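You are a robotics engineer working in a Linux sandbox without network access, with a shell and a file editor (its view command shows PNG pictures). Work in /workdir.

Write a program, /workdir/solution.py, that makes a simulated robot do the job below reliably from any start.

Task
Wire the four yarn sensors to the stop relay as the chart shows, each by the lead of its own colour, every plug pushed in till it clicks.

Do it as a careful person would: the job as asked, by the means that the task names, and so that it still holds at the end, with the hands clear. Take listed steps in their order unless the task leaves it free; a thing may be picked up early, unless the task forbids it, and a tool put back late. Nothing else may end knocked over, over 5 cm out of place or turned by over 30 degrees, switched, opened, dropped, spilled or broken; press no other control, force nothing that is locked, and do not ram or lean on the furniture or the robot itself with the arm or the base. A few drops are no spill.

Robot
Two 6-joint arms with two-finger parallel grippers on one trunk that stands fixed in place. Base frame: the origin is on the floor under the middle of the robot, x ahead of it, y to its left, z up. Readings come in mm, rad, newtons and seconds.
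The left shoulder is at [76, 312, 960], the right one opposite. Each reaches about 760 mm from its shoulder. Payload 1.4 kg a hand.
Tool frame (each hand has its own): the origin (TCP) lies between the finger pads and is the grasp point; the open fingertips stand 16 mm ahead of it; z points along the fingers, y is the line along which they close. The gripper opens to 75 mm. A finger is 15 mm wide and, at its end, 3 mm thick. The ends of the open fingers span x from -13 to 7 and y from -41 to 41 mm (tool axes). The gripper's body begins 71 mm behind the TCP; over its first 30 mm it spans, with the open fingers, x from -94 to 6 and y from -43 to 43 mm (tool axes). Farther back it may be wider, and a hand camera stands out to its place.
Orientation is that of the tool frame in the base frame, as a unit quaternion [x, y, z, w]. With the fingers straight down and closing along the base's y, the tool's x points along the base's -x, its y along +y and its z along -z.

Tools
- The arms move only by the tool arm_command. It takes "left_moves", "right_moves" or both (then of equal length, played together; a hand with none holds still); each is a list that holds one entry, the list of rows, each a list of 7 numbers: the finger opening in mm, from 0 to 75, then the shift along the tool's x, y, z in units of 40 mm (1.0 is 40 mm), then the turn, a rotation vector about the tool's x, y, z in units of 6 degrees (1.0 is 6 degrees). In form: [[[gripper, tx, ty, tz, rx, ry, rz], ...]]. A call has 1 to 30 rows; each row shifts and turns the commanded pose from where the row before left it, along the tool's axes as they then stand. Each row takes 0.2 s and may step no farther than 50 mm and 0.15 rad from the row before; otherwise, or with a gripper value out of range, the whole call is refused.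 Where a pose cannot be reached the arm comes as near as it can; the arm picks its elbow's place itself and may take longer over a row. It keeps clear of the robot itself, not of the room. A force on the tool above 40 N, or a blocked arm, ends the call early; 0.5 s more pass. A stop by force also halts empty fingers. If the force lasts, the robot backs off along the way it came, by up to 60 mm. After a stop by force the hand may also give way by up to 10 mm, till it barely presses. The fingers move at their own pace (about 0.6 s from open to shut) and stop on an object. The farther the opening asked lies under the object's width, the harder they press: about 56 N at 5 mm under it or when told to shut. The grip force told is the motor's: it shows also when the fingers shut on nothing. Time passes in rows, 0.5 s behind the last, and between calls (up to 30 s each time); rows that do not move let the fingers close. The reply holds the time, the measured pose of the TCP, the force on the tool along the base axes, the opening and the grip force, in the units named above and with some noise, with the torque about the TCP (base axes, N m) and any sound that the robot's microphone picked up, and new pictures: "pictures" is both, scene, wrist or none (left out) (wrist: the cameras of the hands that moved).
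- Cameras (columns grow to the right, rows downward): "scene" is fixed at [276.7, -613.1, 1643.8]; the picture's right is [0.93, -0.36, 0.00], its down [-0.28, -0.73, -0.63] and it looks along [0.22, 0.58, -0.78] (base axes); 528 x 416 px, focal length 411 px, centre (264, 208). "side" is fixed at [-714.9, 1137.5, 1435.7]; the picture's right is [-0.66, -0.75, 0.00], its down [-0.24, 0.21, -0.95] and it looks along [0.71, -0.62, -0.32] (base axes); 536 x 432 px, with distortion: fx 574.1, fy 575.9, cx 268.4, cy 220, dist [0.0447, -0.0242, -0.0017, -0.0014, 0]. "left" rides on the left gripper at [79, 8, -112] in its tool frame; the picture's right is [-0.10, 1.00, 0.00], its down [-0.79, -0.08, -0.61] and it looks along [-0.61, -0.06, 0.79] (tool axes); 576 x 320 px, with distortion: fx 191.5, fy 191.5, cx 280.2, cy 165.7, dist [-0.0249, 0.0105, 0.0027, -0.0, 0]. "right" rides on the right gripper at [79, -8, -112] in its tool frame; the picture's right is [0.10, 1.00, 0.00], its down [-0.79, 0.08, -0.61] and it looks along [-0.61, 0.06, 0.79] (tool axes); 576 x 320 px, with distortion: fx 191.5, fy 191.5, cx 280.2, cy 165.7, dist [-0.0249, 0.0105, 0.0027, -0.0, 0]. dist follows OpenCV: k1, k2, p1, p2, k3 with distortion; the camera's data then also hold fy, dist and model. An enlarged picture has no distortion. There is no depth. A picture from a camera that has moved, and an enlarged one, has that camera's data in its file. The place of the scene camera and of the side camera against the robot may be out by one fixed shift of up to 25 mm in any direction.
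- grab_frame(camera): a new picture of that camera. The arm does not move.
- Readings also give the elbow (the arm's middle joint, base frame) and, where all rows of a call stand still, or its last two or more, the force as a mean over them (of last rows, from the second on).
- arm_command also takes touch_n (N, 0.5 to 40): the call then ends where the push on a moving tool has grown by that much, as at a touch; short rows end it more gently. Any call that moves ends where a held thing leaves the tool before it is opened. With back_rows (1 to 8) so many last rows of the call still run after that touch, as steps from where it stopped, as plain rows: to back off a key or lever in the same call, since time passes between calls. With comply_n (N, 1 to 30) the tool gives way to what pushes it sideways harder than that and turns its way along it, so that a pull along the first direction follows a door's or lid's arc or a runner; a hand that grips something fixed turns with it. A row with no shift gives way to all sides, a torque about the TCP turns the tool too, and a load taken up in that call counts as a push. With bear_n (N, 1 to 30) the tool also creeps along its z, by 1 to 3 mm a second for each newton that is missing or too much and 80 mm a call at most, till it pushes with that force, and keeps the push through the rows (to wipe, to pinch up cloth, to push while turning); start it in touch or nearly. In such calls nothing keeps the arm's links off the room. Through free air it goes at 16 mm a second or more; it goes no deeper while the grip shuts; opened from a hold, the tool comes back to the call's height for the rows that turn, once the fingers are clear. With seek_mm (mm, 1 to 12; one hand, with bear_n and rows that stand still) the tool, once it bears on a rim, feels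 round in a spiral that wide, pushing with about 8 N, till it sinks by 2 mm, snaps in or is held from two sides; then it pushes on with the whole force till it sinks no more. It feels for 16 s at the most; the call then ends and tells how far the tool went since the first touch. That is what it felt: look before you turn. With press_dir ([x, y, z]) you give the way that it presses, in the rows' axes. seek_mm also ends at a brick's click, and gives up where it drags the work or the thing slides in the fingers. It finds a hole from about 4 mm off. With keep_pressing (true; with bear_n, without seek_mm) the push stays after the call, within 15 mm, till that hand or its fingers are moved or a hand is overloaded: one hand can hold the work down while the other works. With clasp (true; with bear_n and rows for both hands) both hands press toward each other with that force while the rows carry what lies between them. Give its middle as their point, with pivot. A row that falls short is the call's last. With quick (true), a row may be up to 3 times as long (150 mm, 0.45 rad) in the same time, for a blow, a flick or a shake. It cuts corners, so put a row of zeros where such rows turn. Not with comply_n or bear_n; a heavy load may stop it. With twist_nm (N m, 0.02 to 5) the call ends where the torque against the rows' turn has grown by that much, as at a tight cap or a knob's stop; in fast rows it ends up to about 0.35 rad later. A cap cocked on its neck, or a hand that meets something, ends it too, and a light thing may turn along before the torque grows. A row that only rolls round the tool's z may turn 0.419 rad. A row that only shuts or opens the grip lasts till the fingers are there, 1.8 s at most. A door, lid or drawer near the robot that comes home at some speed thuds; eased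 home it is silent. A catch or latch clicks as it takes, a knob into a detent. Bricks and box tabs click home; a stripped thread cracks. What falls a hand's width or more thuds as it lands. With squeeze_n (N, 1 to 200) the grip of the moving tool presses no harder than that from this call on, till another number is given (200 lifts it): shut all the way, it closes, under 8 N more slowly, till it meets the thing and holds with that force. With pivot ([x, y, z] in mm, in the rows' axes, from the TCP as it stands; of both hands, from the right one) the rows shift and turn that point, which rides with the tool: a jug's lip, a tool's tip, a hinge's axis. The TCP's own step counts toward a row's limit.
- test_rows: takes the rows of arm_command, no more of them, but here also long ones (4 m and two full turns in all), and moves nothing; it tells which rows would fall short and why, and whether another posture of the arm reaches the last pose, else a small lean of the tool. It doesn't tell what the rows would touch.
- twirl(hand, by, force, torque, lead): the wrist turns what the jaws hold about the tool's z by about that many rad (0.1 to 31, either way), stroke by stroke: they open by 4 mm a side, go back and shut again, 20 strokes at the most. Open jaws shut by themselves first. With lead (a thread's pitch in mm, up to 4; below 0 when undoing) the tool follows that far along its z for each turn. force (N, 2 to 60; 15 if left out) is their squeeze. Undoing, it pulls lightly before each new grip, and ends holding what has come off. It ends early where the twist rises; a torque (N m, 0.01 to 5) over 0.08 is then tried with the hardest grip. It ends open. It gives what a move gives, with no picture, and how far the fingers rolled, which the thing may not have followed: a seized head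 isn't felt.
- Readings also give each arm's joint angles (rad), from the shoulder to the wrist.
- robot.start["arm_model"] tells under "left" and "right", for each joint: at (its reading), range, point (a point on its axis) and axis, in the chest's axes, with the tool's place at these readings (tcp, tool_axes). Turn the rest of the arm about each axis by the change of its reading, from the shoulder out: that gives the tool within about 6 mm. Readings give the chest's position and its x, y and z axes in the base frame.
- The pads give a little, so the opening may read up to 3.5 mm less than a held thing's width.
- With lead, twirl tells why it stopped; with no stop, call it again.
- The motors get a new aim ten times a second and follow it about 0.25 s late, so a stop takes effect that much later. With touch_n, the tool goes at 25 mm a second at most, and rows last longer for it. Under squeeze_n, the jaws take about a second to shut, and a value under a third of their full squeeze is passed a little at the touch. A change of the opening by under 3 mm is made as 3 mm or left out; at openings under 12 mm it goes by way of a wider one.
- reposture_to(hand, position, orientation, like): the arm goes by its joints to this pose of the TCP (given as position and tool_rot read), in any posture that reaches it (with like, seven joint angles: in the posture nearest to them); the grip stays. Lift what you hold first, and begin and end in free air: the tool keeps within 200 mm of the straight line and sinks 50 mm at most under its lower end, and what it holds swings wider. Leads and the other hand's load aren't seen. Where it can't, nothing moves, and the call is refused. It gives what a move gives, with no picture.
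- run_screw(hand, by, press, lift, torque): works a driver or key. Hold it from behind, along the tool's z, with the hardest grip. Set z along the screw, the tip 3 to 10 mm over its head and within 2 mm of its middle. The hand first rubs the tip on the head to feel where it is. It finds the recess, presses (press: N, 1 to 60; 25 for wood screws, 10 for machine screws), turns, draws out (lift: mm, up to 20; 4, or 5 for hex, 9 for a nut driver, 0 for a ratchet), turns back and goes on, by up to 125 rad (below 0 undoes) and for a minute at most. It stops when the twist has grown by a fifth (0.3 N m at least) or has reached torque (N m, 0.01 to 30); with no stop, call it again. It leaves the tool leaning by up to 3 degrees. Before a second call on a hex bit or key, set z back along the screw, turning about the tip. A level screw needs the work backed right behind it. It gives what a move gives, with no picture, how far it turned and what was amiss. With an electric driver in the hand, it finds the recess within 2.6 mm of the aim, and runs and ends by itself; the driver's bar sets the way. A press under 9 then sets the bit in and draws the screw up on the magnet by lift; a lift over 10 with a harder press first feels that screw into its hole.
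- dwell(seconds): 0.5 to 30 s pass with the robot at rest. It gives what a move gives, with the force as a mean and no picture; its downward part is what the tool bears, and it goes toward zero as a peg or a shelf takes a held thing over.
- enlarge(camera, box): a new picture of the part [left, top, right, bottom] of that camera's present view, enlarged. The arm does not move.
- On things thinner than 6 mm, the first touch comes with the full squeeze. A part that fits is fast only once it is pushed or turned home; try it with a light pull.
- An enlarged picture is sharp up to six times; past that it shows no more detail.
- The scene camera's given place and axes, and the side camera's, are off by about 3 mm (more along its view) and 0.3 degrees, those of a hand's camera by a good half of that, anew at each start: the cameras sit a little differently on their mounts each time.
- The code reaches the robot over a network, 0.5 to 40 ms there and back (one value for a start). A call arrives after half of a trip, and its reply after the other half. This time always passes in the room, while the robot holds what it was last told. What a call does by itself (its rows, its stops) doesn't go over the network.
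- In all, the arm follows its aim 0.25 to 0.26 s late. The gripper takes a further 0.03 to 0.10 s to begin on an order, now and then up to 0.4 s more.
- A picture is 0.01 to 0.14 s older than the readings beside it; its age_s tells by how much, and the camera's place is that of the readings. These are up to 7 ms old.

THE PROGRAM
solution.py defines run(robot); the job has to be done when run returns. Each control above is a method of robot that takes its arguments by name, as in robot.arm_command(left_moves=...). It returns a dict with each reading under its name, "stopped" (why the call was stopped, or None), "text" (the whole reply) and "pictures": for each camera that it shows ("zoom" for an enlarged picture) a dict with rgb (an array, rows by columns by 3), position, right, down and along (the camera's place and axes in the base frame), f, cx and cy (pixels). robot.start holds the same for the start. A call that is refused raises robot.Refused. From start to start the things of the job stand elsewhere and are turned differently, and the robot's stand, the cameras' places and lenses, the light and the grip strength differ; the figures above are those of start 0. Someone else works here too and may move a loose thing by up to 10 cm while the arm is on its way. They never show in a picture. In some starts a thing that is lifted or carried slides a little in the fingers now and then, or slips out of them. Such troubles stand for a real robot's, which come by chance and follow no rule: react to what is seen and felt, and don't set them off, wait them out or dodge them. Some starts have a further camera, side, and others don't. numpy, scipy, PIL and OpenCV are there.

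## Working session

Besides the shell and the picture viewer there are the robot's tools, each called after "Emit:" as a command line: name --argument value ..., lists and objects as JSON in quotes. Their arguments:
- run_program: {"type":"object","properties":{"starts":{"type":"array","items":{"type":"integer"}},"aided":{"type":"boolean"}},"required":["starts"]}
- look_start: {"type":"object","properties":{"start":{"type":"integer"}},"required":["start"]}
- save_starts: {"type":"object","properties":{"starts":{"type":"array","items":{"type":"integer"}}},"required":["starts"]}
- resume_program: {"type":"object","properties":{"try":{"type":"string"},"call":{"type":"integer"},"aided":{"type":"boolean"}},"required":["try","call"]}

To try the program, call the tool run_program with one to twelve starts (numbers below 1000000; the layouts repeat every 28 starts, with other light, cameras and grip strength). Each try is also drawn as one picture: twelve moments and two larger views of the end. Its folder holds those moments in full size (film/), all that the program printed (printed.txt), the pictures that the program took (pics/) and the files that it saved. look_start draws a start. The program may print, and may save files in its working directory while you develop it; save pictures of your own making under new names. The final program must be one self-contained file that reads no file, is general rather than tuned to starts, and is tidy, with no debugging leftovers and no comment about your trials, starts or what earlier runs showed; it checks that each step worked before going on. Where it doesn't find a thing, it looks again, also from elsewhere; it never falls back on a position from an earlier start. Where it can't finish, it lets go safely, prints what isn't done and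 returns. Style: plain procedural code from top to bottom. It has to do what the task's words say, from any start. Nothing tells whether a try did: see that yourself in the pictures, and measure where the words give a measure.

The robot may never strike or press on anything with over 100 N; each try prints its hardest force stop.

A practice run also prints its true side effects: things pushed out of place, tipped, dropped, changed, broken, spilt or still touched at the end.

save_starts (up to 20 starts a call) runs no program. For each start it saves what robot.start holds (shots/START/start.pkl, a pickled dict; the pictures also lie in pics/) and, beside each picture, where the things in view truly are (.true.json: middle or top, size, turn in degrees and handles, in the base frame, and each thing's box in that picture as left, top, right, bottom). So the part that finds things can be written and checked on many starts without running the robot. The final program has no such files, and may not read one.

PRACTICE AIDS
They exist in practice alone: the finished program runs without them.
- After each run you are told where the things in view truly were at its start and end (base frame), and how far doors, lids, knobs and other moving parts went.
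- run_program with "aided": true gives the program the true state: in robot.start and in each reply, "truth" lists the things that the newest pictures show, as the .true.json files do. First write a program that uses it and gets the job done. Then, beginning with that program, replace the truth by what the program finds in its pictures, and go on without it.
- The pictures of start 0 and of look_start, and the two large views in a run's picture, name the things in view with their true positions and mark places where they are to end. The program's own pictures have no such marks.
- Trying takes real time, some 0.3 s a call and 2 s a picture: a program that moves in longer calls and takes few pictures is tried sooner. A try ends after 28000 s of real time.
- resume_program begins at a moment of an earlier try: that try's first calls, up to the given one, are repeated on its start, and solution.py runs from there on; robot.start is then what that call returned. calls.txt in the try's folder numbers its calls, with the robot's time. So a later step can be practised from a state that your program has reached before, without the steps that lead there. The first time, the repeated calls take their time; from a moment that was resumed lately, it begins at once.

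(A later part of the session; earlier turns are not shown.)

```bash
cd /workdir && cat dev/parts/40_see.py dev/parts/50_row.py dev/parts/60_plug.py
```

```text
# ---------------------------------------------------------------- pictures

def given_pose(picture):
    axes = np.transpose([picture["right"], picture["down"], picture["along"]])
    return pose_of(picture["position"], turn_of(axes))


def view_of(picture, pose):
    return SimpleNamespace(rgb=picture["rgb"], pose=pose, f=picture["f"],
                           centre=np.array([picture["cx"], picture["cy"]]) - 0.5)


def project(view, points):
    seen = local(view.pose, points)
    return view.f * seen[..., :2] / np.maximum(seen[..., 2:], 1.0) + view.centre


def on_level(view, pixel, height):
    """The point at this height that a pixel shows."""
    ray = view.pose[:3, :3] @ np.append((pixel - view.centre) / view.f, 1)
    return view.pose[:3, 3] + ray * (height - view.pose[2, 3]) / ray[2]


def sample(image, pixels):
    """The image at a grid of pixel positions; black outside it."""
    pixels = np.clip(pixels, -9, 9999).astype(np.float32)
    return cv2.remap(image, pixels[..., 0], pixels[..., 1], cv2.INTER_LINEAR)


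def enlarged(arm, box):
    picture = arm.robot.enlarge(camera=arm.name, box=[int(round(b)) for b in box])["pictures"]["zoom"]
    arm.read = given_pose(picture) @ np.linalg.inv(arm.camera)
    return view_of(picture, tool_pose(arm) @ arm.camera)


def look_at(arm, points, least_zoom=1.0):
    """Enlarged views of the hand's camera that between them cover these points."""
    size = np.array(arm.lens["rgb"].shape[1::-1])
    whole = view_of(arm.lens, tool_pose(arm) @ arm.camera)
    pixels = np.clip(project(whole, points), 0, size)
    low, high = pixels.min(0), pixels.max(0)
    half = size / np.clip(min(size / (high - low + 1)), least_zoom, 6.0) / 2
    middles = []
    for first, last, reach, limit in zip(low, high, half, size):
        count = 1 + int(np.ceil(max(last - first - 2 * reach, 0) / (1.6 * reach)))
        spread = np.linspace(first + reach, last - reach, count) if count > 1 else [(first + last) / 2]
        middles.append(np.clip(spread, reach, limit - reach))
    return [enlarged(arm, np.r_[middle - half, middle + half]) for middle in itertools.product(*middles)]


def corners(low, high):
    return np.array(list(itertools.product(*zip(low, high))), float)


def colourfulness(rgb, colour):
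    """How purely each pixel has this colour: about 0.7 on a plug, under 0.25 on the bench."""
    r, g, b = np.moveaxis(np.asarray(rgb, np.float32), -1, 0)
    excess = {"red": lambda: r - np.maximum(g, b) - np.maximum(g - b, 0),
              "yellow": lambda: np.minimum(r, g) - b,
              "green": lambda: g - np.maximum(r, b),
              "blue": lambda: b - np.maximum(r, g)}[colour]()
    return excess / (np.maximum(np.maximum(r, g), b) + 8)


def plan_view(views, low, high):
    """Views from one place, joined into one that looks straight down with a pixel to the mm of bench."""
    eye = views[0].pose[:3, 3]
    x, y = np.meshgrid(np.arange(high[0], low[0], -1.0), np.arange(high[1], low[1], -1.0), indexing="ij")
    ground = np.dstack([x, y, np.full(x.shape, TABLE_Z + 2)])
    total = 0
    for view in views:
        covered = np.dstack([view.rgb, np.ones(view.rgb.shape[:2])]).astype(np.float32)
        total = total + sample(covered, project(view, ground))
    return SimpleNamespace(rgb=total[..., :3] / np.maximum(total[..., 3:], 1e-3),
                           pose=pose_of(eye, np.array([1, -1, 0]) * np.pi / np.sqrt(2)),
                           f=eye[2] - TABLE_Z - 2, centre=np.array([high[1] - eye[1], high[0] - eye[0]]),
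                           ground=ground)


# ---------------------------------------------------------------- the sensors and the relay

def rough_row(view):
    """The row's pose from the colours of its four sensors, and how well they were seen."""
    x, y, yaw = np.meshgrid(np.arange(380, 640, 4.0), np.arange(-200, 201, 4.0), np.radians(np.arange(-24, 25)))
    score = 0
    for colour, along in SENSOR_Y.items():
        image = cv2.GaussianBlur(np.clip(colourfulness(view.rgb, colour) * 5 - 1.25, 0, 1), (0, 0), 1.0)
        for depth, aside in corners((10, along - 10), (38, along + 10)):
            top = np.stack([x + depth * np.cos(yaw) - aside * np.sin(yaw),
                            y + depth * np.sin(yaw) + aside * np.cos(yaw), np.full(x.shape, TABLE_Z + 70)], -1)
            for drop in (0, 45):
                score = score + sample(image, project(view, top - (0, 0, drop)).reshape(len(x), -1, 2)) / 32
    best = score.reshape(x.shape) > score.max() - 0.02
    return level_pose((x[best].mean(), y[best].mean(), TABLE_Z + SOCKET_HEIGHT), yaw[best].mean()), score.max()


def dark_spots(view, row):
    """Dark spots on a light ground in the plane of the row's front: y, z, area, roundness."""
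    scale = 3
    y, z = np.meshgrid(np.arange(-300, 300, 1 / scale), np.arange(-70, 90, 1 / scale))
    pixels = project(view, place(row, np.dstack([0 * y, y, z])))
    rgb = sample(cv2.GaussianBlur(view.rgb.astype(np.float32), (0, 0), 0.7), pixels)
    grey = rgb.min(2)
    ground = cv2.morphologyEx(grey, cv2.MORPH_CLOSE, cv2.getStructuringElement(cv2.MORPH_ELLIPSE, (37, 37)))
    labels, _ = ndimage.label((grey < 0.6 * ground) & (ground > 30))
    spots = []
    for number, box in enumerate(ndimage.find_objects(labels), 1):
        inside = labels[box] == number
        area = inside.sum() / scale ** 2
        if 20 < area < 260 and np.percentile(rgb[box][inside].max(1) / ground[box][inside], 70) < 0.65:
            spot = np.array([y[box][inside], z[box][inside]])
            spots.append([*spot.mean(1), area, area / (2 * np.pi * spot.var(1).sum())])
    return np.reshape(spots, (-1, 4))


def pair_marks(spots, slack):
    """Index pairs (spot, mark) under the best turn, stretch and shift (up to `slack`) of the spots."""
    found, marks = spots[:, 0] + 1j * spots[:, 1], MARKS[:, 1] + 1j * MARKS[:, 2]
    alike = (abs(np.log(spots[:, 2:3] / MARK_AREA)) < 0.3 + slack / 300) \
        & ((spots[:, 3:] > 0.93) == (MARKS[:, 2] == 0))
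    options = np.argwhere(alike & (abs(found[:, None] - marks) < slack))
    best, best_score = np.zeros((0, 2), int), 0
    for (a, m), (b, n) in itertools.combinations(options, 2):
        if a == b or m == n:
            continue
        stretch = (marks[n] - marks[m]) / (found[b] - found[a])
        if abs(stretch - 1) < 0.03 + slack / 350:
            miss = abs(((found - found[a]) * stretch + marks[m])[:, None] - marks)
            near = alike & (miss < 2 + slack / 20)
            score = (1 - miss[near] / 12).sum() - abs(stretch - 1)
            if score > best_score:
                best, best_score = np.argwhere(near), score
    return best


def sight_marks(views, row, slack):
    """Sightings (view, marks in the row's frame, their pixels) for each view that shows some."""
    sightings = []
    for view in views:
        spots = dark_spots(view, row)
        spot, mark = pair_marks(spots, slack).T
        if len(spot):
            pixels = project(view, place(row, np.insert(spots[spot, :2], 0, 0, axis=1)))
            sightings.append((view, MARKS[mark], pixels))
    return sightings


def sighting_misses(sightings, row):
    """How far the marks lie from where they were seen, in units of a sighting's usual error."""
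    misses = []
    for view, marks, pixels in sightings:
        points = place(row, marks)
        usual = 0.2 + np.where(marks[:, 2:] == 0, 0.08, 0.2) * view.f / local(view.pose, points)[:, 2:]
        misses.append((project(view, points) - pixels) / usual)
    return np.concatenate(misses).ravel()


def fit_row(sightings, row, slack):
    """The row's pose as these sightings show it."""
    middle = pose_of(np.concatenate([marks for _, marks, _ in sightings]).mean(0))
    spread = np.repeat([slack / 3, slack / 1000], 3)

    def moved(change):
        return row @ middle @ pose_of(*(change * spread).reshape(2, 3)) @ np.linalg.inv(middle)

    fit = least_squares(lambda change: np.r_[sighting_misses(sightings, moved(change)), change],
                        np.zeros(6), loss="soft_l1")
    return moved(fit.x)


def study_row(arm, row, known):
    """The row's pose as the hand's camera sees it; None unless most of its marks show."""
    if not known:
        sightings = sight_marks(look_at(arm, place(row, corners((0, -140, -40), (0, 140, 70)))), row, 70)
        if not sightings or len(sightings[0][1]) < 7:
            return None
        row = fit_row(sightings, row, 70)
    sightings = sight_marks(look_at(arm, place(row, corners((0, -245, 0), (0, 245, 20))), 2.4), row, 25)
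    marks = {tuple(mark) for _, marks, _ in sightings for mark in marks}
    return fit_row(sightings, row, 70) if len(marks) >= 7 else None


def reconcile(arms, looks, row):
    """The row's true pose from the looks at it; also sets what each arm's readings are out by."""
    def apply(change):
        for arm, values in zip(arms, change[3:].reshape(len(arms), -1)):
            angles = next((angles for other, angles, _, _ in looks if other is arm), arm.angles)
            arm.offsets = np.radians([0.3, 1.5, 0, 1.2, 2.2, 2.2, 2.5]) * values[:7]
            arm.misplaced = 3.5 * values[7:] + (forward(arm, angles)[0] - forward(arm, angles + arm.offsets)[0])[:3, 3]
        return row @ level_pose((40 * change[0], 40 * change[1], 0), np.radians(1.5) * change[2])

    def misses(change):
        true_row, out = apply(change), [change]
        for arm, angles, read, seen_from in looks:
            miss = np.linalg.inv(hidden_error(arm, angles) @ read) @ true_row @ seen_from
            out += [miss[:3, 3], turn_of(miss) / np.radians(0.2)]
        return np.concatenate(out)

    return apply(least_squares(misses, np.zeros(3 + 10 * len(arms)), loss="soft_l1", f_scale=3, xtol=1e-3).x)


def calibrate(arms, row):
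    """Look at the relay with each hand from several sides; gives the row's true pose, or None."""
    looks = []
    for arm in arms:
        own = []
        for x, y, z, yaw, tilt in ROW_LOOKS:
            move(arm, row @ hand_pose((x, arm.side * y, z), arm.side * np.radians(yaw), tilt), rest=2)
            seen = study_row(arm, row, bool(own))
            if seen is not None:
                own.append((arm, arm.angles, arm.read, np.linalg.inv(seen) @ tool_pose(arm)))
                row = reconcile(arms, looks + own, row)
            if len(own) == 4:
                break
        move(arm, arm.home)
        if not own:
            return None
        looks += own
    return row


# ---------------------------------------------------------------- the plugs

def body_points():
    """Points on the rounded corners of a plug's body."""
    ways = np.array([way for way in itertools.product(range(5), repeat=3) if sum(way) == 4], float)
    ways /= np.linalg.norm(ways, axis=1, keepdims=True)
    return (corners((-1, -1, -1), (1, 1, 1))[:, None] * (BODY_HALF + BODY_ROUNDING * (ways - 1))).reshape(-1, 3)


def tube_points(*rings):
    """Points on rings (x, radius) round a plug's axis."""
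    return np.array([(x, radius * np.cos(a), radius * np.sin(a))
                     for x, radius in rings for a in np.radians(np.arange(0, 360, 30))])


def silhouette(pixels, shape):
    """A mask of the convex hull of these pixel positions."""
    mask = np.zeros(shape, np.uint8)
    hull = cv2.convexHull(np.round(np.clip(pixels, -5000, 5000) * 8).astype(np.int32))
    return cv2.fillConvexPoly(mask, hull, 1, shift=3) > 0


def widen(mask, radius):
    disc = cv2.getStructuringElement(cv2.MORPH_ELLIPSE, (2 * radius + 1, 2 * radius + 1))
    return cv2.dilate(mask.astype(np.uint8), disc) > 0


def lying_plugs(plan, colour, allowed):
    """Poses of this colour's plugs in a plan view: a coloured block, bare bench round it, a dark boot."""
    tinted = np.clip((colourfulness(plan.rgb, colour) - 0.22) / 0.2, 0, 1)
    light = plan.rgb.max(2)
    dark = np.clip(1.4 * (1 - light / (cv2.morphologyEx(light, cv2.MORPH_CLOSE, np.ones((19, 19))) + 1)), 0, 1)
    layers = (tinted, dark * (1 - tinted))
    thickness = cv2.distanceTransform(((tinted > 0.5) & allowed).astype(np.uint8), cv2.DIST_L2, 5)
    peaks = np.argwhere((thickness > 4.5) & (thickness == ndimage.maximum_filter(thickness, 9)))
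    body, boot = body_points(), tube_points((-BODY_HALF[0], 3.2), (BOOT_END, 2.0))
    cord = tube_points((BOOT_END - 2, 1.5), (BOOT_END - 10, 1.5))
    found, tried, half, reach = [], [], 45, 14
    for peak in peaks[:, ::-1]:
        if any(abs(peak - other).max() < 8 for other in tried):
            continue
        tried.append(peak)
        windows = [cv2.getRectSubPix(layer, (2 * (half + reach) + 1,) * 2, peak.tolist()) for layer in layers]
        middle = on_level(plan, peak, TABLE_Z + BODY_HALF[2])
        for yaw in np.radians(np.arange(-180, 180, 7.5)):
            block, neck, tail = (silhouette(project(plan, place(level_pose(middle, yaw), part)) - peak + half,
                                            (2 * half + 1,) * 2) for part in (0.93 * body, boot, cord))
            neck, around = neck & ~block, widen(block, 5) & ~widen(block, 1)
            patterns = (block / block.sum() - 0.8 * around / around.sum() + 0.25 * tail / max(tail.sum(), 1)
                        - 0.3 * neck / max(neck.sum(), 1), 0.5 * neck / max(neck.sum(), 1))
            score = sum(cv2.matchTemplate(window, pattern.astype(np.float32), cv2.TM_CCORR)
                        for window, pattern in zip(windows, patterns))
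            _, best, _, where = cv2.minMaxLoc(score)
            found.append((best, level_pose(on_level(plan, peak + where - reach, middle[2]), yaw)))
    plugs = []
    for score, pose in sorted(found, key=lambda entry: -entry[0]):
        if score > 1.1 and all(np.linalg.norm(local(pose, other[:3, 3]) / (24, 11, 11)) > 1 for _, other in plugs):
            plugs.append((score, pose))
    return plugs


def outline(view, plug):
    """Evenly spread points (in the plug's frame) on the outline of its body, with their image normals."""
    body = body_points()
    pixels = project(view, place(plug, body))
    ring = cv2.convexHull(pixels.astype(np.float32), returnPoints=False)[:, 0]
    ring = np.append(ring, ring[0])
    sides = np.diff(pixels[ring], axis=0)
    lengths = np.linalg.norm(sides, axis=1)
    run = np.append(0, np.cumsum(lengths))
    stations = (np.arange(120) + 0.5) / 120 * run[-1]
    side = np.searchsorted(run, stations) - 1
    points = np.transpose([np.interp(stations, run, body[ring, axis]) for axis in range(3)])
    normals = sides[side, ::-1] * (1, -1) / lengths[side, None]
    boot = tube_points((-BODY_HALF[0], 5.0), (BOOT_END, 3.8), (BOOT_END - 12, 3.8))
    hidden = silhouette(project(view, place(plug, boot)), view.rgb.shape[:2]).astype(np.float32)
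    free = sample(hidden, project(view, place(plug, points))[None])[0] < 0.5
    return points[free], normals[free]


def edge_offsets(rgb, colour, pixels, normals, reach, scale):
    """How far along each normal (in pixels) the colour ends in a sharp edge, and how clear that edge is."""
    band = max(4, int(2 * 1.6 * scale))
    steps = np.arange(-int(2 * reach * scale) - band, int(2 * reach * scale) + band + 1) / 2
    lines = pixels[:, None] + steps[:, None] * normals[:, None]
    across = sample(rgb, lines)
    tint = np.clip((colourfulness(across, colour) - 0.15) / 0.35, 0, 1)
    inner = ndimage.maximum_filter1d(tint, band, origin=(band - 1) // 2)
    outer = np.roll(ndimage.uniform_filter1d(tint, band // 2), -band // 4 - 3, axis=1)
    change = np.linalg.norm(np.gradient(np.sqrt(across + 20), axis=1), axis=2)
    clarity = change * np.clip(inner - outer, 0, 0.4) / 0.4 * (1 - 0.3 * abs(steps) / steps[-1])
    at = band + np.argmax(clarity[:, band:-band], axis=1)
    each, near = np.arange(len(at)), at[:, None] + np.arange(-3, 4)
    weights = np.maximum(change[each[:, None], near] - 0.6 * change[each, at, None], 0) + 1e-6
    ends = lines[each, at + 4]
    framed = np.all((ends > 1) & (ends < np.array(rgb.shape[1::-1]) - 2), axis=1)
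    return np.average(steps[near], 1, weights), (clarity[each, at] > 0.1) & framed


def fit_plug(view, colour, guess, spread, tool=None):
    """A plug's pose from its outline, and the share of the outline that agrees with the picture.

    `spread` tells how far off the guess may be along (mm) and about (degrees) the plug's axes.
    `tool` is the pose of a hand that holds it, whose fingers hide its sides.
    """
    rgb = cv2.GaussianBlur(view.rgb.astype(np.float32), (0, 0), 0.9)
    scale = view.f / local(view.pose, guess[:3, 3])[2]
    spread = np.r_[spread[:3], np.radians(spread[3:])]
    change = np.zeros(6)

    def moved(change):
        return guess @ pose_of(*(change * spread).reshape(2, 3))

    for reach in (5.0, 4.0, 2.5, 1.5, 0.8, 0.8):
        points, normals = outline(view, moved(change))
        if tool is not None:
            free = (abs(points[:, 1]) < 5.3) | (local(tool, place(moved(change), points))[:, 0] > FINGERTIP[0] + 2)
            points, normals = points[free], normals[free]
        if len(points) < 20:
            return guess, 0.0
        pixels = project(view, place(moved(change), points))
        offsets, clear = edge_offsets(rgb, colour, pixels, normals, reach, scale)
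        usual = max(0.1 * reach * scale, 0.4)

        def gaps(change):
            return ((project(view, place(moved(change), points)) - pixels) * normals).sum(1) - offsets

        def misses(change):
            gap = gaps(change)[clear] / usual
            return np.r_[0.6 * np.sign(gap) * np.sqrt(np.log1p(gap ** 2)), change]

        change = least_squares(misses, change, max_nfev=15).x
    return moved(change), np.mean(clear & (abs(gaps(change)) < max(0.3 * scale, 1.2)))
```

```bash
cd /workdir && cat dev/parts/70_clear.py dev/parts/75_survey.py dev/parts/55_chart.py; cat dev/tr.sh dev/ed.py dev/rec.py dev/res.py dev/t10.py; ls runs | tail -8
```

```text
# ---------------------------------------------------------------- keeping clear of things

def solids(bench, plug_radius=7):
    """The corners of the relay, the sensors, their yarn guides, the chart and the plugs that are in."""
    boxes = [corners((1, -99, -40), (71, 99, 40))]
    for y in SENSOR_Y.values():
        boxes += [corners((1, y - 18, -40), (49, y + 18, 30)), corners((10, y - 10, 30), (45, y + 10, 62))]
    boxes += [corners((-40, y - plug_radius, -plug_radius), (0, y + plug_radius, plug_radius)) for y in bench.seated]
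    return [place(bench.row, box) for box in boxes] + [place(bench.chart, CHART_CORNERS)]


def hand_points(opening):
    """Points on the fingers, the gripper's body, the wrist and the camera, in the tool's frame."""
    slices = [(z, max(0.93 * z - 20, -97), 7, opening / 2 + 3 + 0.004 * (16 - z) ** 2)
              for z in (16, 5, -10, -25, -40, -55, -68)]
    slices += [(-52, -97, 7, opening / 2 + 10), (-110, -97, 94, 28), (-90, -97, 7, 43), (-97, 64, 94, 26),
               (-135, -73, 94, 28), (-150, -140, -16, 45), (-220, -140, -16, 45)]
    return np.array([(x, y, z) for z, front, back, half in slices
                     for x in np.linspace(front, back, 6) for y in np.linspace(-half, half, 4)])


def clearance(bench, poses, opening=GRIP_OPENING):
    """The least distance between the hand, at any of these poses, and the things on the bench."""
    hand = hand_points(opening)
    points = np.concatenate([place(pose, hand) for pose in poses])
    faces = (ConvexHull(solid).equations for solid in solids(bench))
    return min((points @ face[:, :3].T + face[:, 3]).max(1).min() for face in faces)


def within_reach(arm, pose):
    """This pose, or one that is drawn back and tilted just so far that the arm reaches it."""
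    nearer = (pose_of((-10 * step, 0, 0)) @ pose @ pose_of(turn=(0, -0.04 * step, 0)) for step in range(8))
    return next((near for near in nearer if inverse(arm, near) is not None), pose)


def travel(arm, bench, goal, height=150, pace=35, opening=None):
    """Rise to this height over the bench, go round the end of the row if need be, and come to goal.

    The fingers go to `opening` on the last leg.  Tells whether the way was free.
    """
    def at(pose, spot):
        return pose_of(place(bench.row, spot), turn_of(pose))

    def way(level, outside):
        legs, in_front = [], []
        for end in (tool_pose(arm), goal):
            x, y, z = local(bench.row, end[:3, 3])
            z, wide = max(z, level - SOCKET_HEIGHT), np.sign(y) * max(abs(y), outside)
            in_front.append(0 if x < 0 else np.sign(y))
            turns = [(min(x, -80), y, z)] if x < 0 else [(x, wide, z), (-80, wide, z)]
            legs.append([at(end, spot) for spot in [(x, y, z)] + turns])
        if outside == 0 or in_front[0] == in_front[1]:
            return [legs[0][0], legs[1][0]]
        return legs[0] + legs[1][::-1]

    def room(poses):
        steps = [between(a, b, share) for a, b in zip(poses, poses[1:]) for share in np.linspace(0.1, 1, 12)]
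        return min(clearance(bench, steps, arm.width), 12)

    outsides = (320, 380) if height < 100 else (0, 1, 380)
    poses = max((way(height + extra, outside) for extra in (0, 45, 110) for outside in outsides), key=room)
    for pose, following in zip(poses, poses[1:] + [goal]):
        apart = (np.linalg.norm(pose[:3, 3] - other[:3, 3]) for other in (tool_pose(arm), following))
        if min(apart) > 8 and move(arm, within_reach(arm, pose), pace=pace)["stopped"]:
            return False
    arm.opening = opening or arm.opening
    return not move(arm, goal, pace=pace, rest=1)["stopped"]


def park(arm, bench):
    travel(arm, bench, arm.home)


# ---------------------------------------------------------------- finding the loose plugs

def survey(arm, bench, station, colours):
    """The loose plugs of these colours that the hand's camera sees from a station; keeps the plan view."""
    (x, y, z, yaw, tilt), low, high = station
    pose = bench.row @ hand_pose((x, arm.side * y, z), arm.side * np.radians(yaw), tilt)
    travel(arm, bench, within_reach(arm, pose), opening=75.0)
    area = place(bench.row, corners((*low, -SOCKET_HEIGHT), (*high, -SOCKET_HEIGHT)) * (1, arm.side, 1))
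    plan = plan_view(look_at(arm, area, 3.0), area.min(0) - 40, area.max(0) + 40)
    plan.bare = ~np.any([silhouette(project(plan, solid), plan.rgb.shape[:2]) for solid in solids(bench, 11)], axis=0)
    bench.plans.append(plan)
    return [SimpleNamespace(colour=colour, pose=pose, score=score)
            for colour in colours for score, pose in lying_plugs(plan, colour, plan.bare)]


def open_sockets(bench, colour):
    """The sockets (by their place along the row) that still wait for a plug of this colour."""
    return [y for y in (SENSOR_Y[colour], CHANNEL_Y[bench.wiring[colour]]) if y not in bench.seated]


def setbacks(bench, plug):
    """How often this plug has been tried where it lies now."""
    return sum(colour == plug.colour and np.linalg.norm(local(plug.pose, spot)) < 20 for colour, spot in bench.tried)


def likeliest(bench, seen):
    """The clearest of these sightings of plugs, one for each plug that can still be loose."""
    plugs = []
    for plug in sorted(seen, key=lambda plug: 0.1 * setbacks(bench, plug) - plug.score):
        apart = [np.linalg.norm(local(plug.pose, other.pose[:3, 3])) for other in plugs if other.colour == plug.colour]
        if len(apart) < len(open_sockets(bench, plug.colour)) and min(apart, default=99) > 18:
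            plugs.append(plug)
    return plugs


def lead_at(bench, colour, points):
    """How surely (0 to 1) the latest plan views show this colour lying at a grid of points on the bench."""
    tints = [colourfulness(sample(plan.rgb, project(plan, points)), colour)
             * sample(np.float32(plan.bare), project(plan, points)) for plan in bench.plans]
    return np.clip(5 * np.max(tints, axis=0) - 1.25, 0, 1)


def clutter(bench, own, spot):
    """How much of other cords lies where the fingers would close at this spot of the lead of colour `own`."""
    x, y = np.meshgrid(np.arange(-18, 15.0), np.arange(-19, 20.0))
    points = place(spot, np.dstack([x, y, 0 * x]))
    return np.max([lead_at(bench, colour, points) * ((colour != own) | (abs(y) > 11)) for colour in COLOURS], 0).mean()


def cord_of(bench, plug):
    """Poses every 5 mm along the cord from a plug's boot, each with its x toward the plug."""
    spot, heading = np.append(place(plug.pose, (BOOT_END, 0, 0))[:2], TABLE_Z + 2), yaw_of(plug.pose)
    bends, ahead = np.radians(np.arange(-24, 25, 3)), np.arange(4, 19.0, 2)[:, None, None]
    poses = []
    while len(poses) < 34:
        ways = -np.transpose([np.cos(heading + bends), np.sin(heading + bends), 0 * bends])
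        along = lead_at(bench, plug.colour, spot + ahead * ways).mean(0)
        score = ndimage.gaussian_filter1d(along, 2) - 0.3 * abs(bends)
        if score.max() < 0.12:
            break
        spot, heading = spot + 5 * ways[score.argmax()], heading + bends[score.argmax()]
        poses.append(level_pose(spot, heading))
    return poses


# ---------------------------------------------------------------- the chart

def chart_pose(view, row):
    """The pose of the chart's face, from its four coloured lines on white."""
    tint = np.max([colourfulness(view.rgb, colour) for colour in COLOURS], axis=0)
    ink, paper = np.clip(tint * 5 - 1.25, 0, 1), np.clip(view.rgb.min(2) / np.percentile(view.rgb, 90), 0, 1)
    x, y, yaw = np.meshgrid(np.arange(50, 380, 5.0), np.arange(-250, 251, 5.0), np.radians(np.arange(-40, 41, 2)))
    score = 0
    for image, spots in ((ink, ((187, 13), (104, -13), (75, 0), (-94, 0), (-108, 0))),
                         (paper, ((200, 0), (88, 20), (-75, -12), (-101, 20), (-180, 0)))):
        image = cv2.GaussianBlur(image.astype(np.float32), (0, 0), 1.5)
        for line, (aside, above) in itertools.product(CHART_LINES_Z, spots):
            depth, height = (line + above) * np.sin(CHART_LEAN), (line + above) * np.cos(CHART_LEAN)
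            spot = np.stack([x + depth * np.cos(yaw) - aside * np.sin(yaw),
                             y + depth * np.sin(yaw) + aside * np.cos(yaw),
                             np.full(x.shape, height - SOCKET_HEIGHT)], -1)
            score = score + sample(image, project(view, place(row, spot.reshape(len(x), -1, 3))))
    best = score.reshape(x.shape) > score.max() - 0.3
    return row @ level_pose((x[best].mean(), y[best].mean(), -SOCKET_HEIGHT), yaw[best].mean()) \
        @ pose_of(turn=(0, CHART_LEAN, 0))


def numeral_image(number):
    ink = np.float32([[cell == "#" for cell in line] for line in NUMERALS[number].split()])
    return 1 - cv2.GaussianBlur(np.pad(cv2.resize(ink, (21, 28), interpolation=cv2.INTER_AREA), 3), (0, 0), 1.2)


def read_chart(view, chart):
    """The channel that the chart gives each colour, or None if it cannot be read in this view."""
    def patch(y, z, half):
        aside, up = np.meshgrid(np.arange(y + half, y - half, -1), np.arange(z + half, z - half, -1))
        return sample(view.rgb.astype(np.float32), project(view, place(chart, np.dstack([0 * up, aside, up]))))

    colours = [max(COLOURS, key=lambda colour: colourfulness(patch(145, z, 16), colour).mean())
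               for z in CHART_LINES_Z]
    likeness = np.array([[cv2.matchTemplate(patch(CHART_NUMERAL_Y, z, 26).mean(2), numeral_image(number),
                                            cv2.TM_CCOEFF_NORMED).max() for number in NUMERALS]
                         for z in CHART_LINES_Z])
    lines, numerals = linear_sum_assignment(-likeness)
    if len(set(colours)) < 4 or likeness[lines, numerals].min() < 0.7:
        return None
    return {colour: int(numeral) + 1 for colour, numeral in zip(colours, numerals)}
#!/bin/bash
# tr.sh run from to [extra filter]
awk -v a=${2:-0} -v b=${3:-99999} '$1>=a && $1<=b' /workdir/runs/$1/trace.txt | grep -v "heard: snap\|  push\|meet the other${4:+\\|$4}" | sed -E 's/hand out of reach, approached as far as the arm can: row [0-9]+ \(row [0-9]+//; s/\(the readings are from after the stop\); the commanded pose is now the measured one//; s/array//g; s/,746\|/|/g; s/(approach -?[0-9]+ -?[0-9.]+) .* ([^ ]+ [^ ]+ [^ ]+)$/\1 \2/' | cut -c1-210
def sub(f,a,b):
    p='/workdir/dev/parts/'+f if '/' not in f else f; s=open(p).read(); assert s.count(a)==1,(f,a,s.count(a)); open(p,'w').write(s.replace(a,b))
import pickle, time, copy, cv2, numpy as np
class Rec:
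    """Development wrapper: logs every call and reply."""
    def __init__(s,robot):
        s._r=robot; s.start=robot.start; s.Refused=robot.Refused; s.n=0
        s.f=open('log.pkl','wb'); s._dump(0,'start',{},robot.start)
    def _dump(s,n,name,kw,r):
        r=dict(r); r['pictures']={c:{k:(v if k!='rgb' else cv2.imencode('.png',v,[cv2.IMWRITE_PNG_COMPRESSION,1])[1]) for k,v in p.items()} for c,p in (r.get('pictures') or {}).items()}
        pickle.dump((n,name,kw,r),s.f); s.f.flush()
    def __getattr__(s,name):
        fn=getattr(s._r,name)
        def call(**kw):
            s.n+=1
            if s.n>int(open('/workdir/dev/cap.txt').read()): raise RuntimeError('call cap')
            r=fn(**kw); s._dump(s.n,name,kw,r); s.last=r
            return r
        return call
def load(d,dec=True):
    out=[]
    with open(d+'/log.pkl','rb') as f:
        while True:
            try: e=pickle.load(f)
            except (EOFError,pickle.UnpicklingError): return out
            if dec: decode(e[3])
            out.append(e)
def decode(r):
    for p in r['pictures'].values():
        if p['rgb'].ndim<3: p['rgb']=cv2.imdecode(p['rgb'],1)
    return r
class Replay:
    Refused=RuntimeError
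    def __init__(s,d,at=0):
        s.L=load(d,False); s.start=decode(s.L[0][3]); s.n=at
    def __getattr__(s,name):
        def call(**kw):
            s.n+=1; e=s.L[s.n]; assert e[1]==name,(s.n,e[1],name)
            r=dict(e[3]); r['pictures']={k:dict(v) for k,v in r['pictures'].items()}
            return decode(r)
        return call
import pickle
from rec import *
from core import *
np.set_printoptions(suppress=True,precision=1,linewidth=200)
def restore(robot,d,openings=(75,75)):
    d='/workdir/runs/'+d
    R=Replay(d); arms=[new_arm(R,n) for n in SIDE]; row,cal=pickle.load(open(d+'/cal.pkl','rb'))
    r=robot.dwell(seconds=0.5)
    for a,c,o in zip(arms,cal,openings):
        a.robot=robot; a.offsets,a.misplaced=c; take_reading(a,r); a.opening=o
    return arms,row
def pp(P): return f'{P[:3,3]}{np.degrees(turn_of(P))}'
def extra(r):
    return [l for l in r['text'].split('\n') if not l.startswith(('left_','right_','chest','clock','left joints','right joints'))]
def draw(v,P,im=None,col=(255,0,255)):
    im=v.rgb.copy() if im is None else im
    pts,_=outline(v,P)
    for p in project(v,place(P,np.r_[pts,tube_points((-15,4),(-25,2.8),(23,2.5))])): cv2.circle(im,tuple(np.round(p*8).astype(int).tolist()),4,col,-1,cv2.LINE_AA,3)
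    return im
from res import *
from idx import *
import core,os,glob
from mont import mont
inv=np.linalg.inv
class Log:
    def __init__(s,run,base=None):
        s.d=sorted(glob.glob('/workdir/runs/'+run))[-1]; b='/workdir/runs/'+base if base else s.d
        s.I=index(s.d); R=SimpleNamespace(start=get(b,index(b),0))
        s.row,cal=pickle.load(open(b+'/cal.pkl','rb')); s.arms={n:new_arm(R,n) for n in SIDE}
        for a,c in zip(s.arms.values(),cal): a.offsets,a.misplaced=c
    def view(s,n):
        name=s.I[n][2]['camera']; arm=s.arms[name]; m=n
        while name+'_position' not in s.I[m][3]: m-=1
        take_reading(arm,s.I[m][3]); r=get(s.d,s.I,n)
        arm.robot=SimpleNamespace(enlarge=lambda **k:r)
        return enlarged(arm,[0,0,1,1]),arm
020_start13
020_start20
020_start21
020_start3
020_start7
021_start0
021_start13
021_start21
```

```bash
cd /workdir && cat runs/021_start21/printed.txt | tail -3 | cut -c1-300; cat runs/021_start13/printed.txt runs/021_start0/printed.txt | cut -c1-300; grep -E "approach|push|hand " runs/021_start21/trace.txt | sed 's/array//g' | cut -c1-330 | head -40
```

```text
    if s.n>int(open('/workdir/dev/cap.txt').read()): raise RuntimeError('call cap')
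                                                     ^^^^^^^^^^^^^^^^^^^^^^^^^^^^^^
RuntimeError: call cap
Wired, all plugs clicked: red to 2, yellow to 4, green to 1, blue to 3
 ymmm+20 ym+17 rm+17 r+22 g+20 gmmm+14 b+17 bm+17 860s
Wired, all plugs clicked: red to 2, yellow to 4, green to 1, blue to 3
 y+20 ym+17 rD r+20 rD r+20 g!-26+17 g+17 b+17 bm+20 932s
52   hand 12.1 (([-5.7,  0.8, -4. ]), 38)
56   hand 12.1 (([-10.6,   1.1,  -1.6]), 36)
68   approach 0 0.0 6h(-36.3,1.1,-9.3) 6h(-22.1,-1.5,-6.3) 6h(-11.6,1.8,-4.0) 6h(-7.8,0.7,-2.5) 5h(-2.3,0.1,-0.9) 5(0.7,0.7,-0.3) ok
76   push 4:[-4. -0. -1.] 8:[-8. -1. -2.] 11:[-13.   0.   2.] 14:[-14.  -1.   1.] 17:[-18.  -0.   0.] 20:[-19.  -1.  -2.] 22:[-22.  -2.   0.] 24:[-2.  0. -0.] False
80   hand 12.1 (([-11.2,   1.1,  -1.3]), 36)
102   approach 0 1.2 6h(-37.3,3.7,-7.9) 6h(-21.9,-1.3,-3.9) 6h(-11.5,1.6,-3.4) 5h(-7.3,0.2,-0.2) 5h(-3.2,-0.6,-0.8) 5(1.7,-0.2,2.9) 6h(-19.1,5.1,-9.5) 6h(-15.9,1.6,-4.8) 5(-5.6,-1.9,3.4) 5(-2.6,-1.2,1.6) 5(2.0,-1.1,1.8) ok
110   push 4:[-4.  0. -1.] 8:[-9.  1.  2.] 11:[-8. -2.  0.] 14:[-15.  -0.   2.] 17:[-17.  -1.   1.] 20:[-19.  -1.  -0.] 22:[-24.  -1.  -0.] 24:[-1.  0.  0.] False
114   hand 12.1 (([-12. ,   1.1,  -0.9]), 36)
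126   approach 0 -1.2 6h(-37.5,3.5,-10.1) 6h(-19.9,-1.7,-6.7) 6h(-12.8,1.6,-4.3) 6h(-7.4,0.5,-2.5) 5h(-3.1,-0.2,-3.2) 5h(1.1,-0.9,-1.0) ok
134   push 4:[-4.  0.  0.] 8:[-9.  0.  1.] 11:[-12.   0.   0.] 14:[-15.  -0.  -1.] 17:[-18.   0.   2.] 20:[-23.  -1.   0.] 22:[-23.  -1.   0.] 24:[-1.  0.  1.] False
160   hand 12.1 (([-5.9,  0.8, -5.9]), 32)
163   hand 12.1 (([-4.9,  0.8, -5.6]), 38)
195   approach 0 0.0 6h(-35.0,1.8,-10.0) 6h(-21.5,-1.2,-5.1) 6h(-12.6,0.5,-4.8) 6h(-8.9,1.1,-2.4) 5h(-3.2,0.5,-1.6) 5h(-1.8,0.0,-1.8) 6h(-15.8,2.8,-7.5) 6h(-14.6,1.6,-4.7) 5(-5.7,-1.6,1.9) 5h(-4.1,-1.9,-0.8) 5h(-1.9,-1.6,-1.6) 6h(-14.5,3.6,-6.3) 6h(-15.0,3.0,-5.3) 5(-5.3,-0.7,2.0) 5(-2.4,-1.7,-0.1) 5h(-1.7,-1.3,-1.0) MISS
200   hand 12.1 (([-10.5,   1. ,  -3.1]), 36)
212   approach 0 1.2 6h(-34.4,2.2,-10.6) 6h(-23.1,-1.1,-5.5) 6h(-14.9,2.1,-3.3) 5h(-5.6,0.5,-0.8) 5h(-2.8,-0.7,0.0) 5(0.8,-0.6,2.2) ok
220   push 4:[-8.  2.  1.] 8:[-9.  0.  0.] 11:[-12.   1.  -0.] 14:[-16.  -0.   1.] 17:[-16.  -1.   4.] 20:[-18.  -1.   3.] 22:[-22.  -1.   1.] 24:[-1. -0. -1.] False
224   hand 12.1 (([-10.6,   1. ,  -3.1]), 36)
236   approach 0 -1.2 6h(-36.4,1.2,-9.8) 6h(-20.2,-2.0,-6.9) 6h(-12.3,0.5,-5.4) 6h(-8.7,1.4,-3.7) 5h(-2.8,0.2,-2.0) 5(2.0,-0.5,-0.3) ok
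245   push 4:[-4. -1. -1.] 8:[-7. -1. -0.] 11:[-9.  0. -2.] 14:[-8. -0. -6.] 17:[-16.   1.  -2.] 20:[-16.   0.  -4.] 22:[-16.  -2.  -7.] 1:[ 4.  0. -7.] True
264   hand 11.4 (([3.3, 0.9, 0.4]), 25)
286   hand 12.1 (([-7.4,  0.9, -3.5]), 38)
290   hand 12.1 (([-8.7,  1. , -2.8]), 37)
302   approach 0 0.0 6h(-35.8,0.6,-9.6) 6h(-20.6,0.0,-5.9) 6h(-15.0,-0.6,-4.4) 7h(-6.1,0.6,-2.2) 6h(-2.5,0.8,0.1) 6(0.2,0.3,-0.1) ok
310   push 4:[-4.  1.  1.] 8:[-8. -1. -1.] 11:[-10.  -1.  -2.] 14:[-13.   0.  -2.] 17:[-13.  -1.  -3.] 20:[-17.   0.  -1.] 1:[ 1. -1. -2.] True
329   hand 12.1 (([-8.1,  0.9, -6.4]), 38)
334   hand 12.1 (([-8.2,  0.9, -6.3]), 38)
346   approach 0 0.0 5h(-37.8,2.5,-10.9) 5h(-19.6,1.8,-5.8) 5h(-13.4,0.8,-4.5) 5h(-7.1,0.4,-2.9) 4h(-2.1,0.3,-1.2) 4(-0.5,-0.3,0.1) ok
354   push 4:[-1. -0. -2.] 8:[-7. -1. -1.] 11:[-11.  -1.  -1.] 14:[-12.   0.  -3.] 17:[-11.  -0.  -8.] 20:[-13.   0.  -9.] 1:[  4.   0. -10.] True
373   hand 12.1 (([-7.6,  1. , -4.2]), 38)
377   hand 12.1 (([-13.2,   1.2,  -1.7]), 35)
409   approach 0 0.0 4h(-35.7,-0.2,-12.0) 5h(-21.4,1.0,-6.1) 6h(-13.2,0.0,-3.1) 6h(-7.2,-1.0,-4.2) 5h(-2.8,1.1,-1.8) 6(2.1,0.5,2.1) 5h(-19.2,2.9,-10.2) 5h(-16.1,0.3,-5.1) 6(-5.0,-0.9,3.7) 5h(-2.2,-2.3,-0.9) 6(2.1,1.6,0.5) 5h(-19.1,2.9,-9.5) 6h(-14.9,-0.5,-4.2) 5h(-8.3,0.0,0.4) 6(-1.1,-0.9,1.4) 6(0.3,0.1,-0.4) ok
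418   push 4:[-5.  0.  0.] 8:[-8. -0. -0.] 11:[-11.  -0.  -0.] 14:[-13.  -1.  -1.] 17:[-18.  -0.  -0.] 20:[-19.  -1.   0.] 22:[-23.   3.  -1.] 24:[-22.  -2.   1.] 26:[-2.  1.  1.] False
422   hand 12.1 (([-11.2,   1.2,  -2.6]), 36)
444   approach 0 1.2 5h(-37.2,1.1,-8.3) 5h(-20.9,0.4,-4.1) 5h(-12.7,0.8,-3.6) 6h(-8.2,0.8,-1.9) 6(-3.0,0.5,1.4) 6(1.7,1.1,2.3) 5h(-16.8,2.3,-9.9) 5h(-14.9,0.9,-2.7) 4(-7.8,-3.1,4.3) 6(-3.3,0.3,1.8) 6(1.1,0.2,0.1) ok
453   push 4:[-4. -0. -0.] 8:[-7. -0.  1.] 11:[-12.  -1.   0.] 14:[-15.   1.  -0.] 17:[-17.   1.  -0.] 20:[-17.  -0.  -4.] 22:[-13.  -3.  -5.] 1:[ 1. -0. -4.] True
466     ! ['right hand out of reach, approached as far as the arm can: row 5 (row 5: the arm is stretched; short by 5.0 mm and 0.0 rad)'] (735,-252,777|-25) [-2.2 -0.3  1.1] 28.6
467     ! ['right hand out of reach, approached as far as the arm can: row 1 (row 1: the arm is stretched; short by 5.0 mm and 0.0 rad)'] (729,-254,763|-25) [ 0.7 -0.1 -0.1] 28.6
483   hand 12.1 (([-4.4, -0.6, -6.2]), 38)
488   hand 12.1 (([-2.5, -0.4, -6.9]), 38)
520   approach 0 0.0 5h(-34.4,0.3,-12.5) 5h(-22.6,-0.8,-6.5) 5h(-12.2,-1.5,-2.4) 4h(-6.0,-1.4,-1.6) 4h(-4.0,-0.6,-1.9) 4h(-0.4,0.7,-1.5) 5h(-17.0,-4.3,-9.6) 5h(-14.4,-1.4,-3.8) 4(-5.7,2.5,3.5) 4(-3.2,1.4,0.7) 4h(-0.9,1.6,-1.1) 5h(-16.5,-5.1,-10.1) 5h(-15.1,-1.5,-4.1) 4(-5.9,2.2,3.2) 4h(-1.6,1.7,-1.0) 4h(-1.3,0.8,-1.4) MISS
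```

```bash
cd /workdir && cat dev/t30.py; dev/tr.sh 021_start21 450 470; dev/tr.sh 021_start21 600 615
```

```text
from t10 import *
G=pickle.load(open('hand.pkl','rb'))
src=open('core.py').read()
def variant(*subs):
    s=src
    for a,b in subs: assert a in s,a; s=s.replace(a,b)
    d={}; exec(s,d); return d
VS=[variant(),variant(('FINGERTIP[0] + 2','FINGERTIP[0] - 1'))]
for g in G:
    line=[]
    for D in VS:
        o=[]
        for n,v,tool in g['V'][:3]:
            P0=tool@inv(grips([g['tilt']])[0].hold); r=P0[:3,3]-v.pose[:3,3]; r/=np.linalg.norm(r)
            P,a=D['fit_plug'](v,g['col'],P0,np.array([15,15,15,1.5,10,1.5]),tool); o.append('%5.1f/%.2f'%((P[:3,3]-P0[:3,3])@r,a))
        line.append(' '.join(o).ljust(33))
    print(g['run'][-2:],g['col'][0],g['V'][0][0],'|'.join(line))
462  survey right 0 ['g(749,-254|-38)1.46', 'g(773,-217|-38)1.44', 'b(641,-369|38)1.48', 'b(668,-405|38)1.46']
462   plan blue (641,-369|38) (np.float32(0.0), 'plug_in')
462   plan green (749,-254|-38) (np.float32(0.68), 'plug_in')
462   plan blue (668,-405|38) (np.float32(0.05), 'plug_in')
462   plan green (773,-217|-38) (np.float32(2.34), 'drag_ready')
462 PLUG_IN r green (749,-254|-38) tilt 42 lean,skew [14. 12.]  -154.0
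465    fit (757,-258,741|-36) [ 2.   3.3 -5.1][-0.6  0.3  1.8] 0.93
466     ! ['right : the arm is stretched; short by 5.0 mm and 0.0 rad)'] (735,-252,777|-25) [-2.2 -0.3  1.1] 28.6
467     ! ['right : the arm is stretched; short by 5.0 mm and 0.0 rad)'] (729,-254,763|-25) [ 0.7 -0.1 -0.1] 28.6
467   take FAILED 28.6
604  survey right 0 ['g(749,-255|-38)1.46', 'g(774,-218|-38)1.45']
604   plan green (774,-218|-38) (np.float64(2.34), 'drag_ready')
604   plan green (749,-255|-38) (np.float64(1.68), 'plug_in')
604 PLUG_IN r green (749,-255|-38) tilt 42 lean,skew [14. 12.]  -154.0
607    fit (757,-256,742|-36) [ 1.5  3.5 -4.5][-1.   0.3  1.8] 0.99
608     ! ['right : the arm is stretched; short by 9.0 mm and 0.0 rad)'] (736,-250,778|-24) [-0.6  0.1  0.5] 29.0
609     ! ['right : the arm is stretched; short by 4.0 mm and 0.0 rad)'] (737,-251,778|-24) [ 0.3 -0.8 -0.8] 29.0
610    fit (762,-258,743|-36) [5.4 0.8 1.3][-1.1  0.2  0.1] 0.94
611     ! ['right : the arm is stretched; short by 8.0 mm and 0.0 rad)'] (739,-252,775|-24) [ 0.9  0.4 -1.1] 29.0
611   take FAILED 29.0
```

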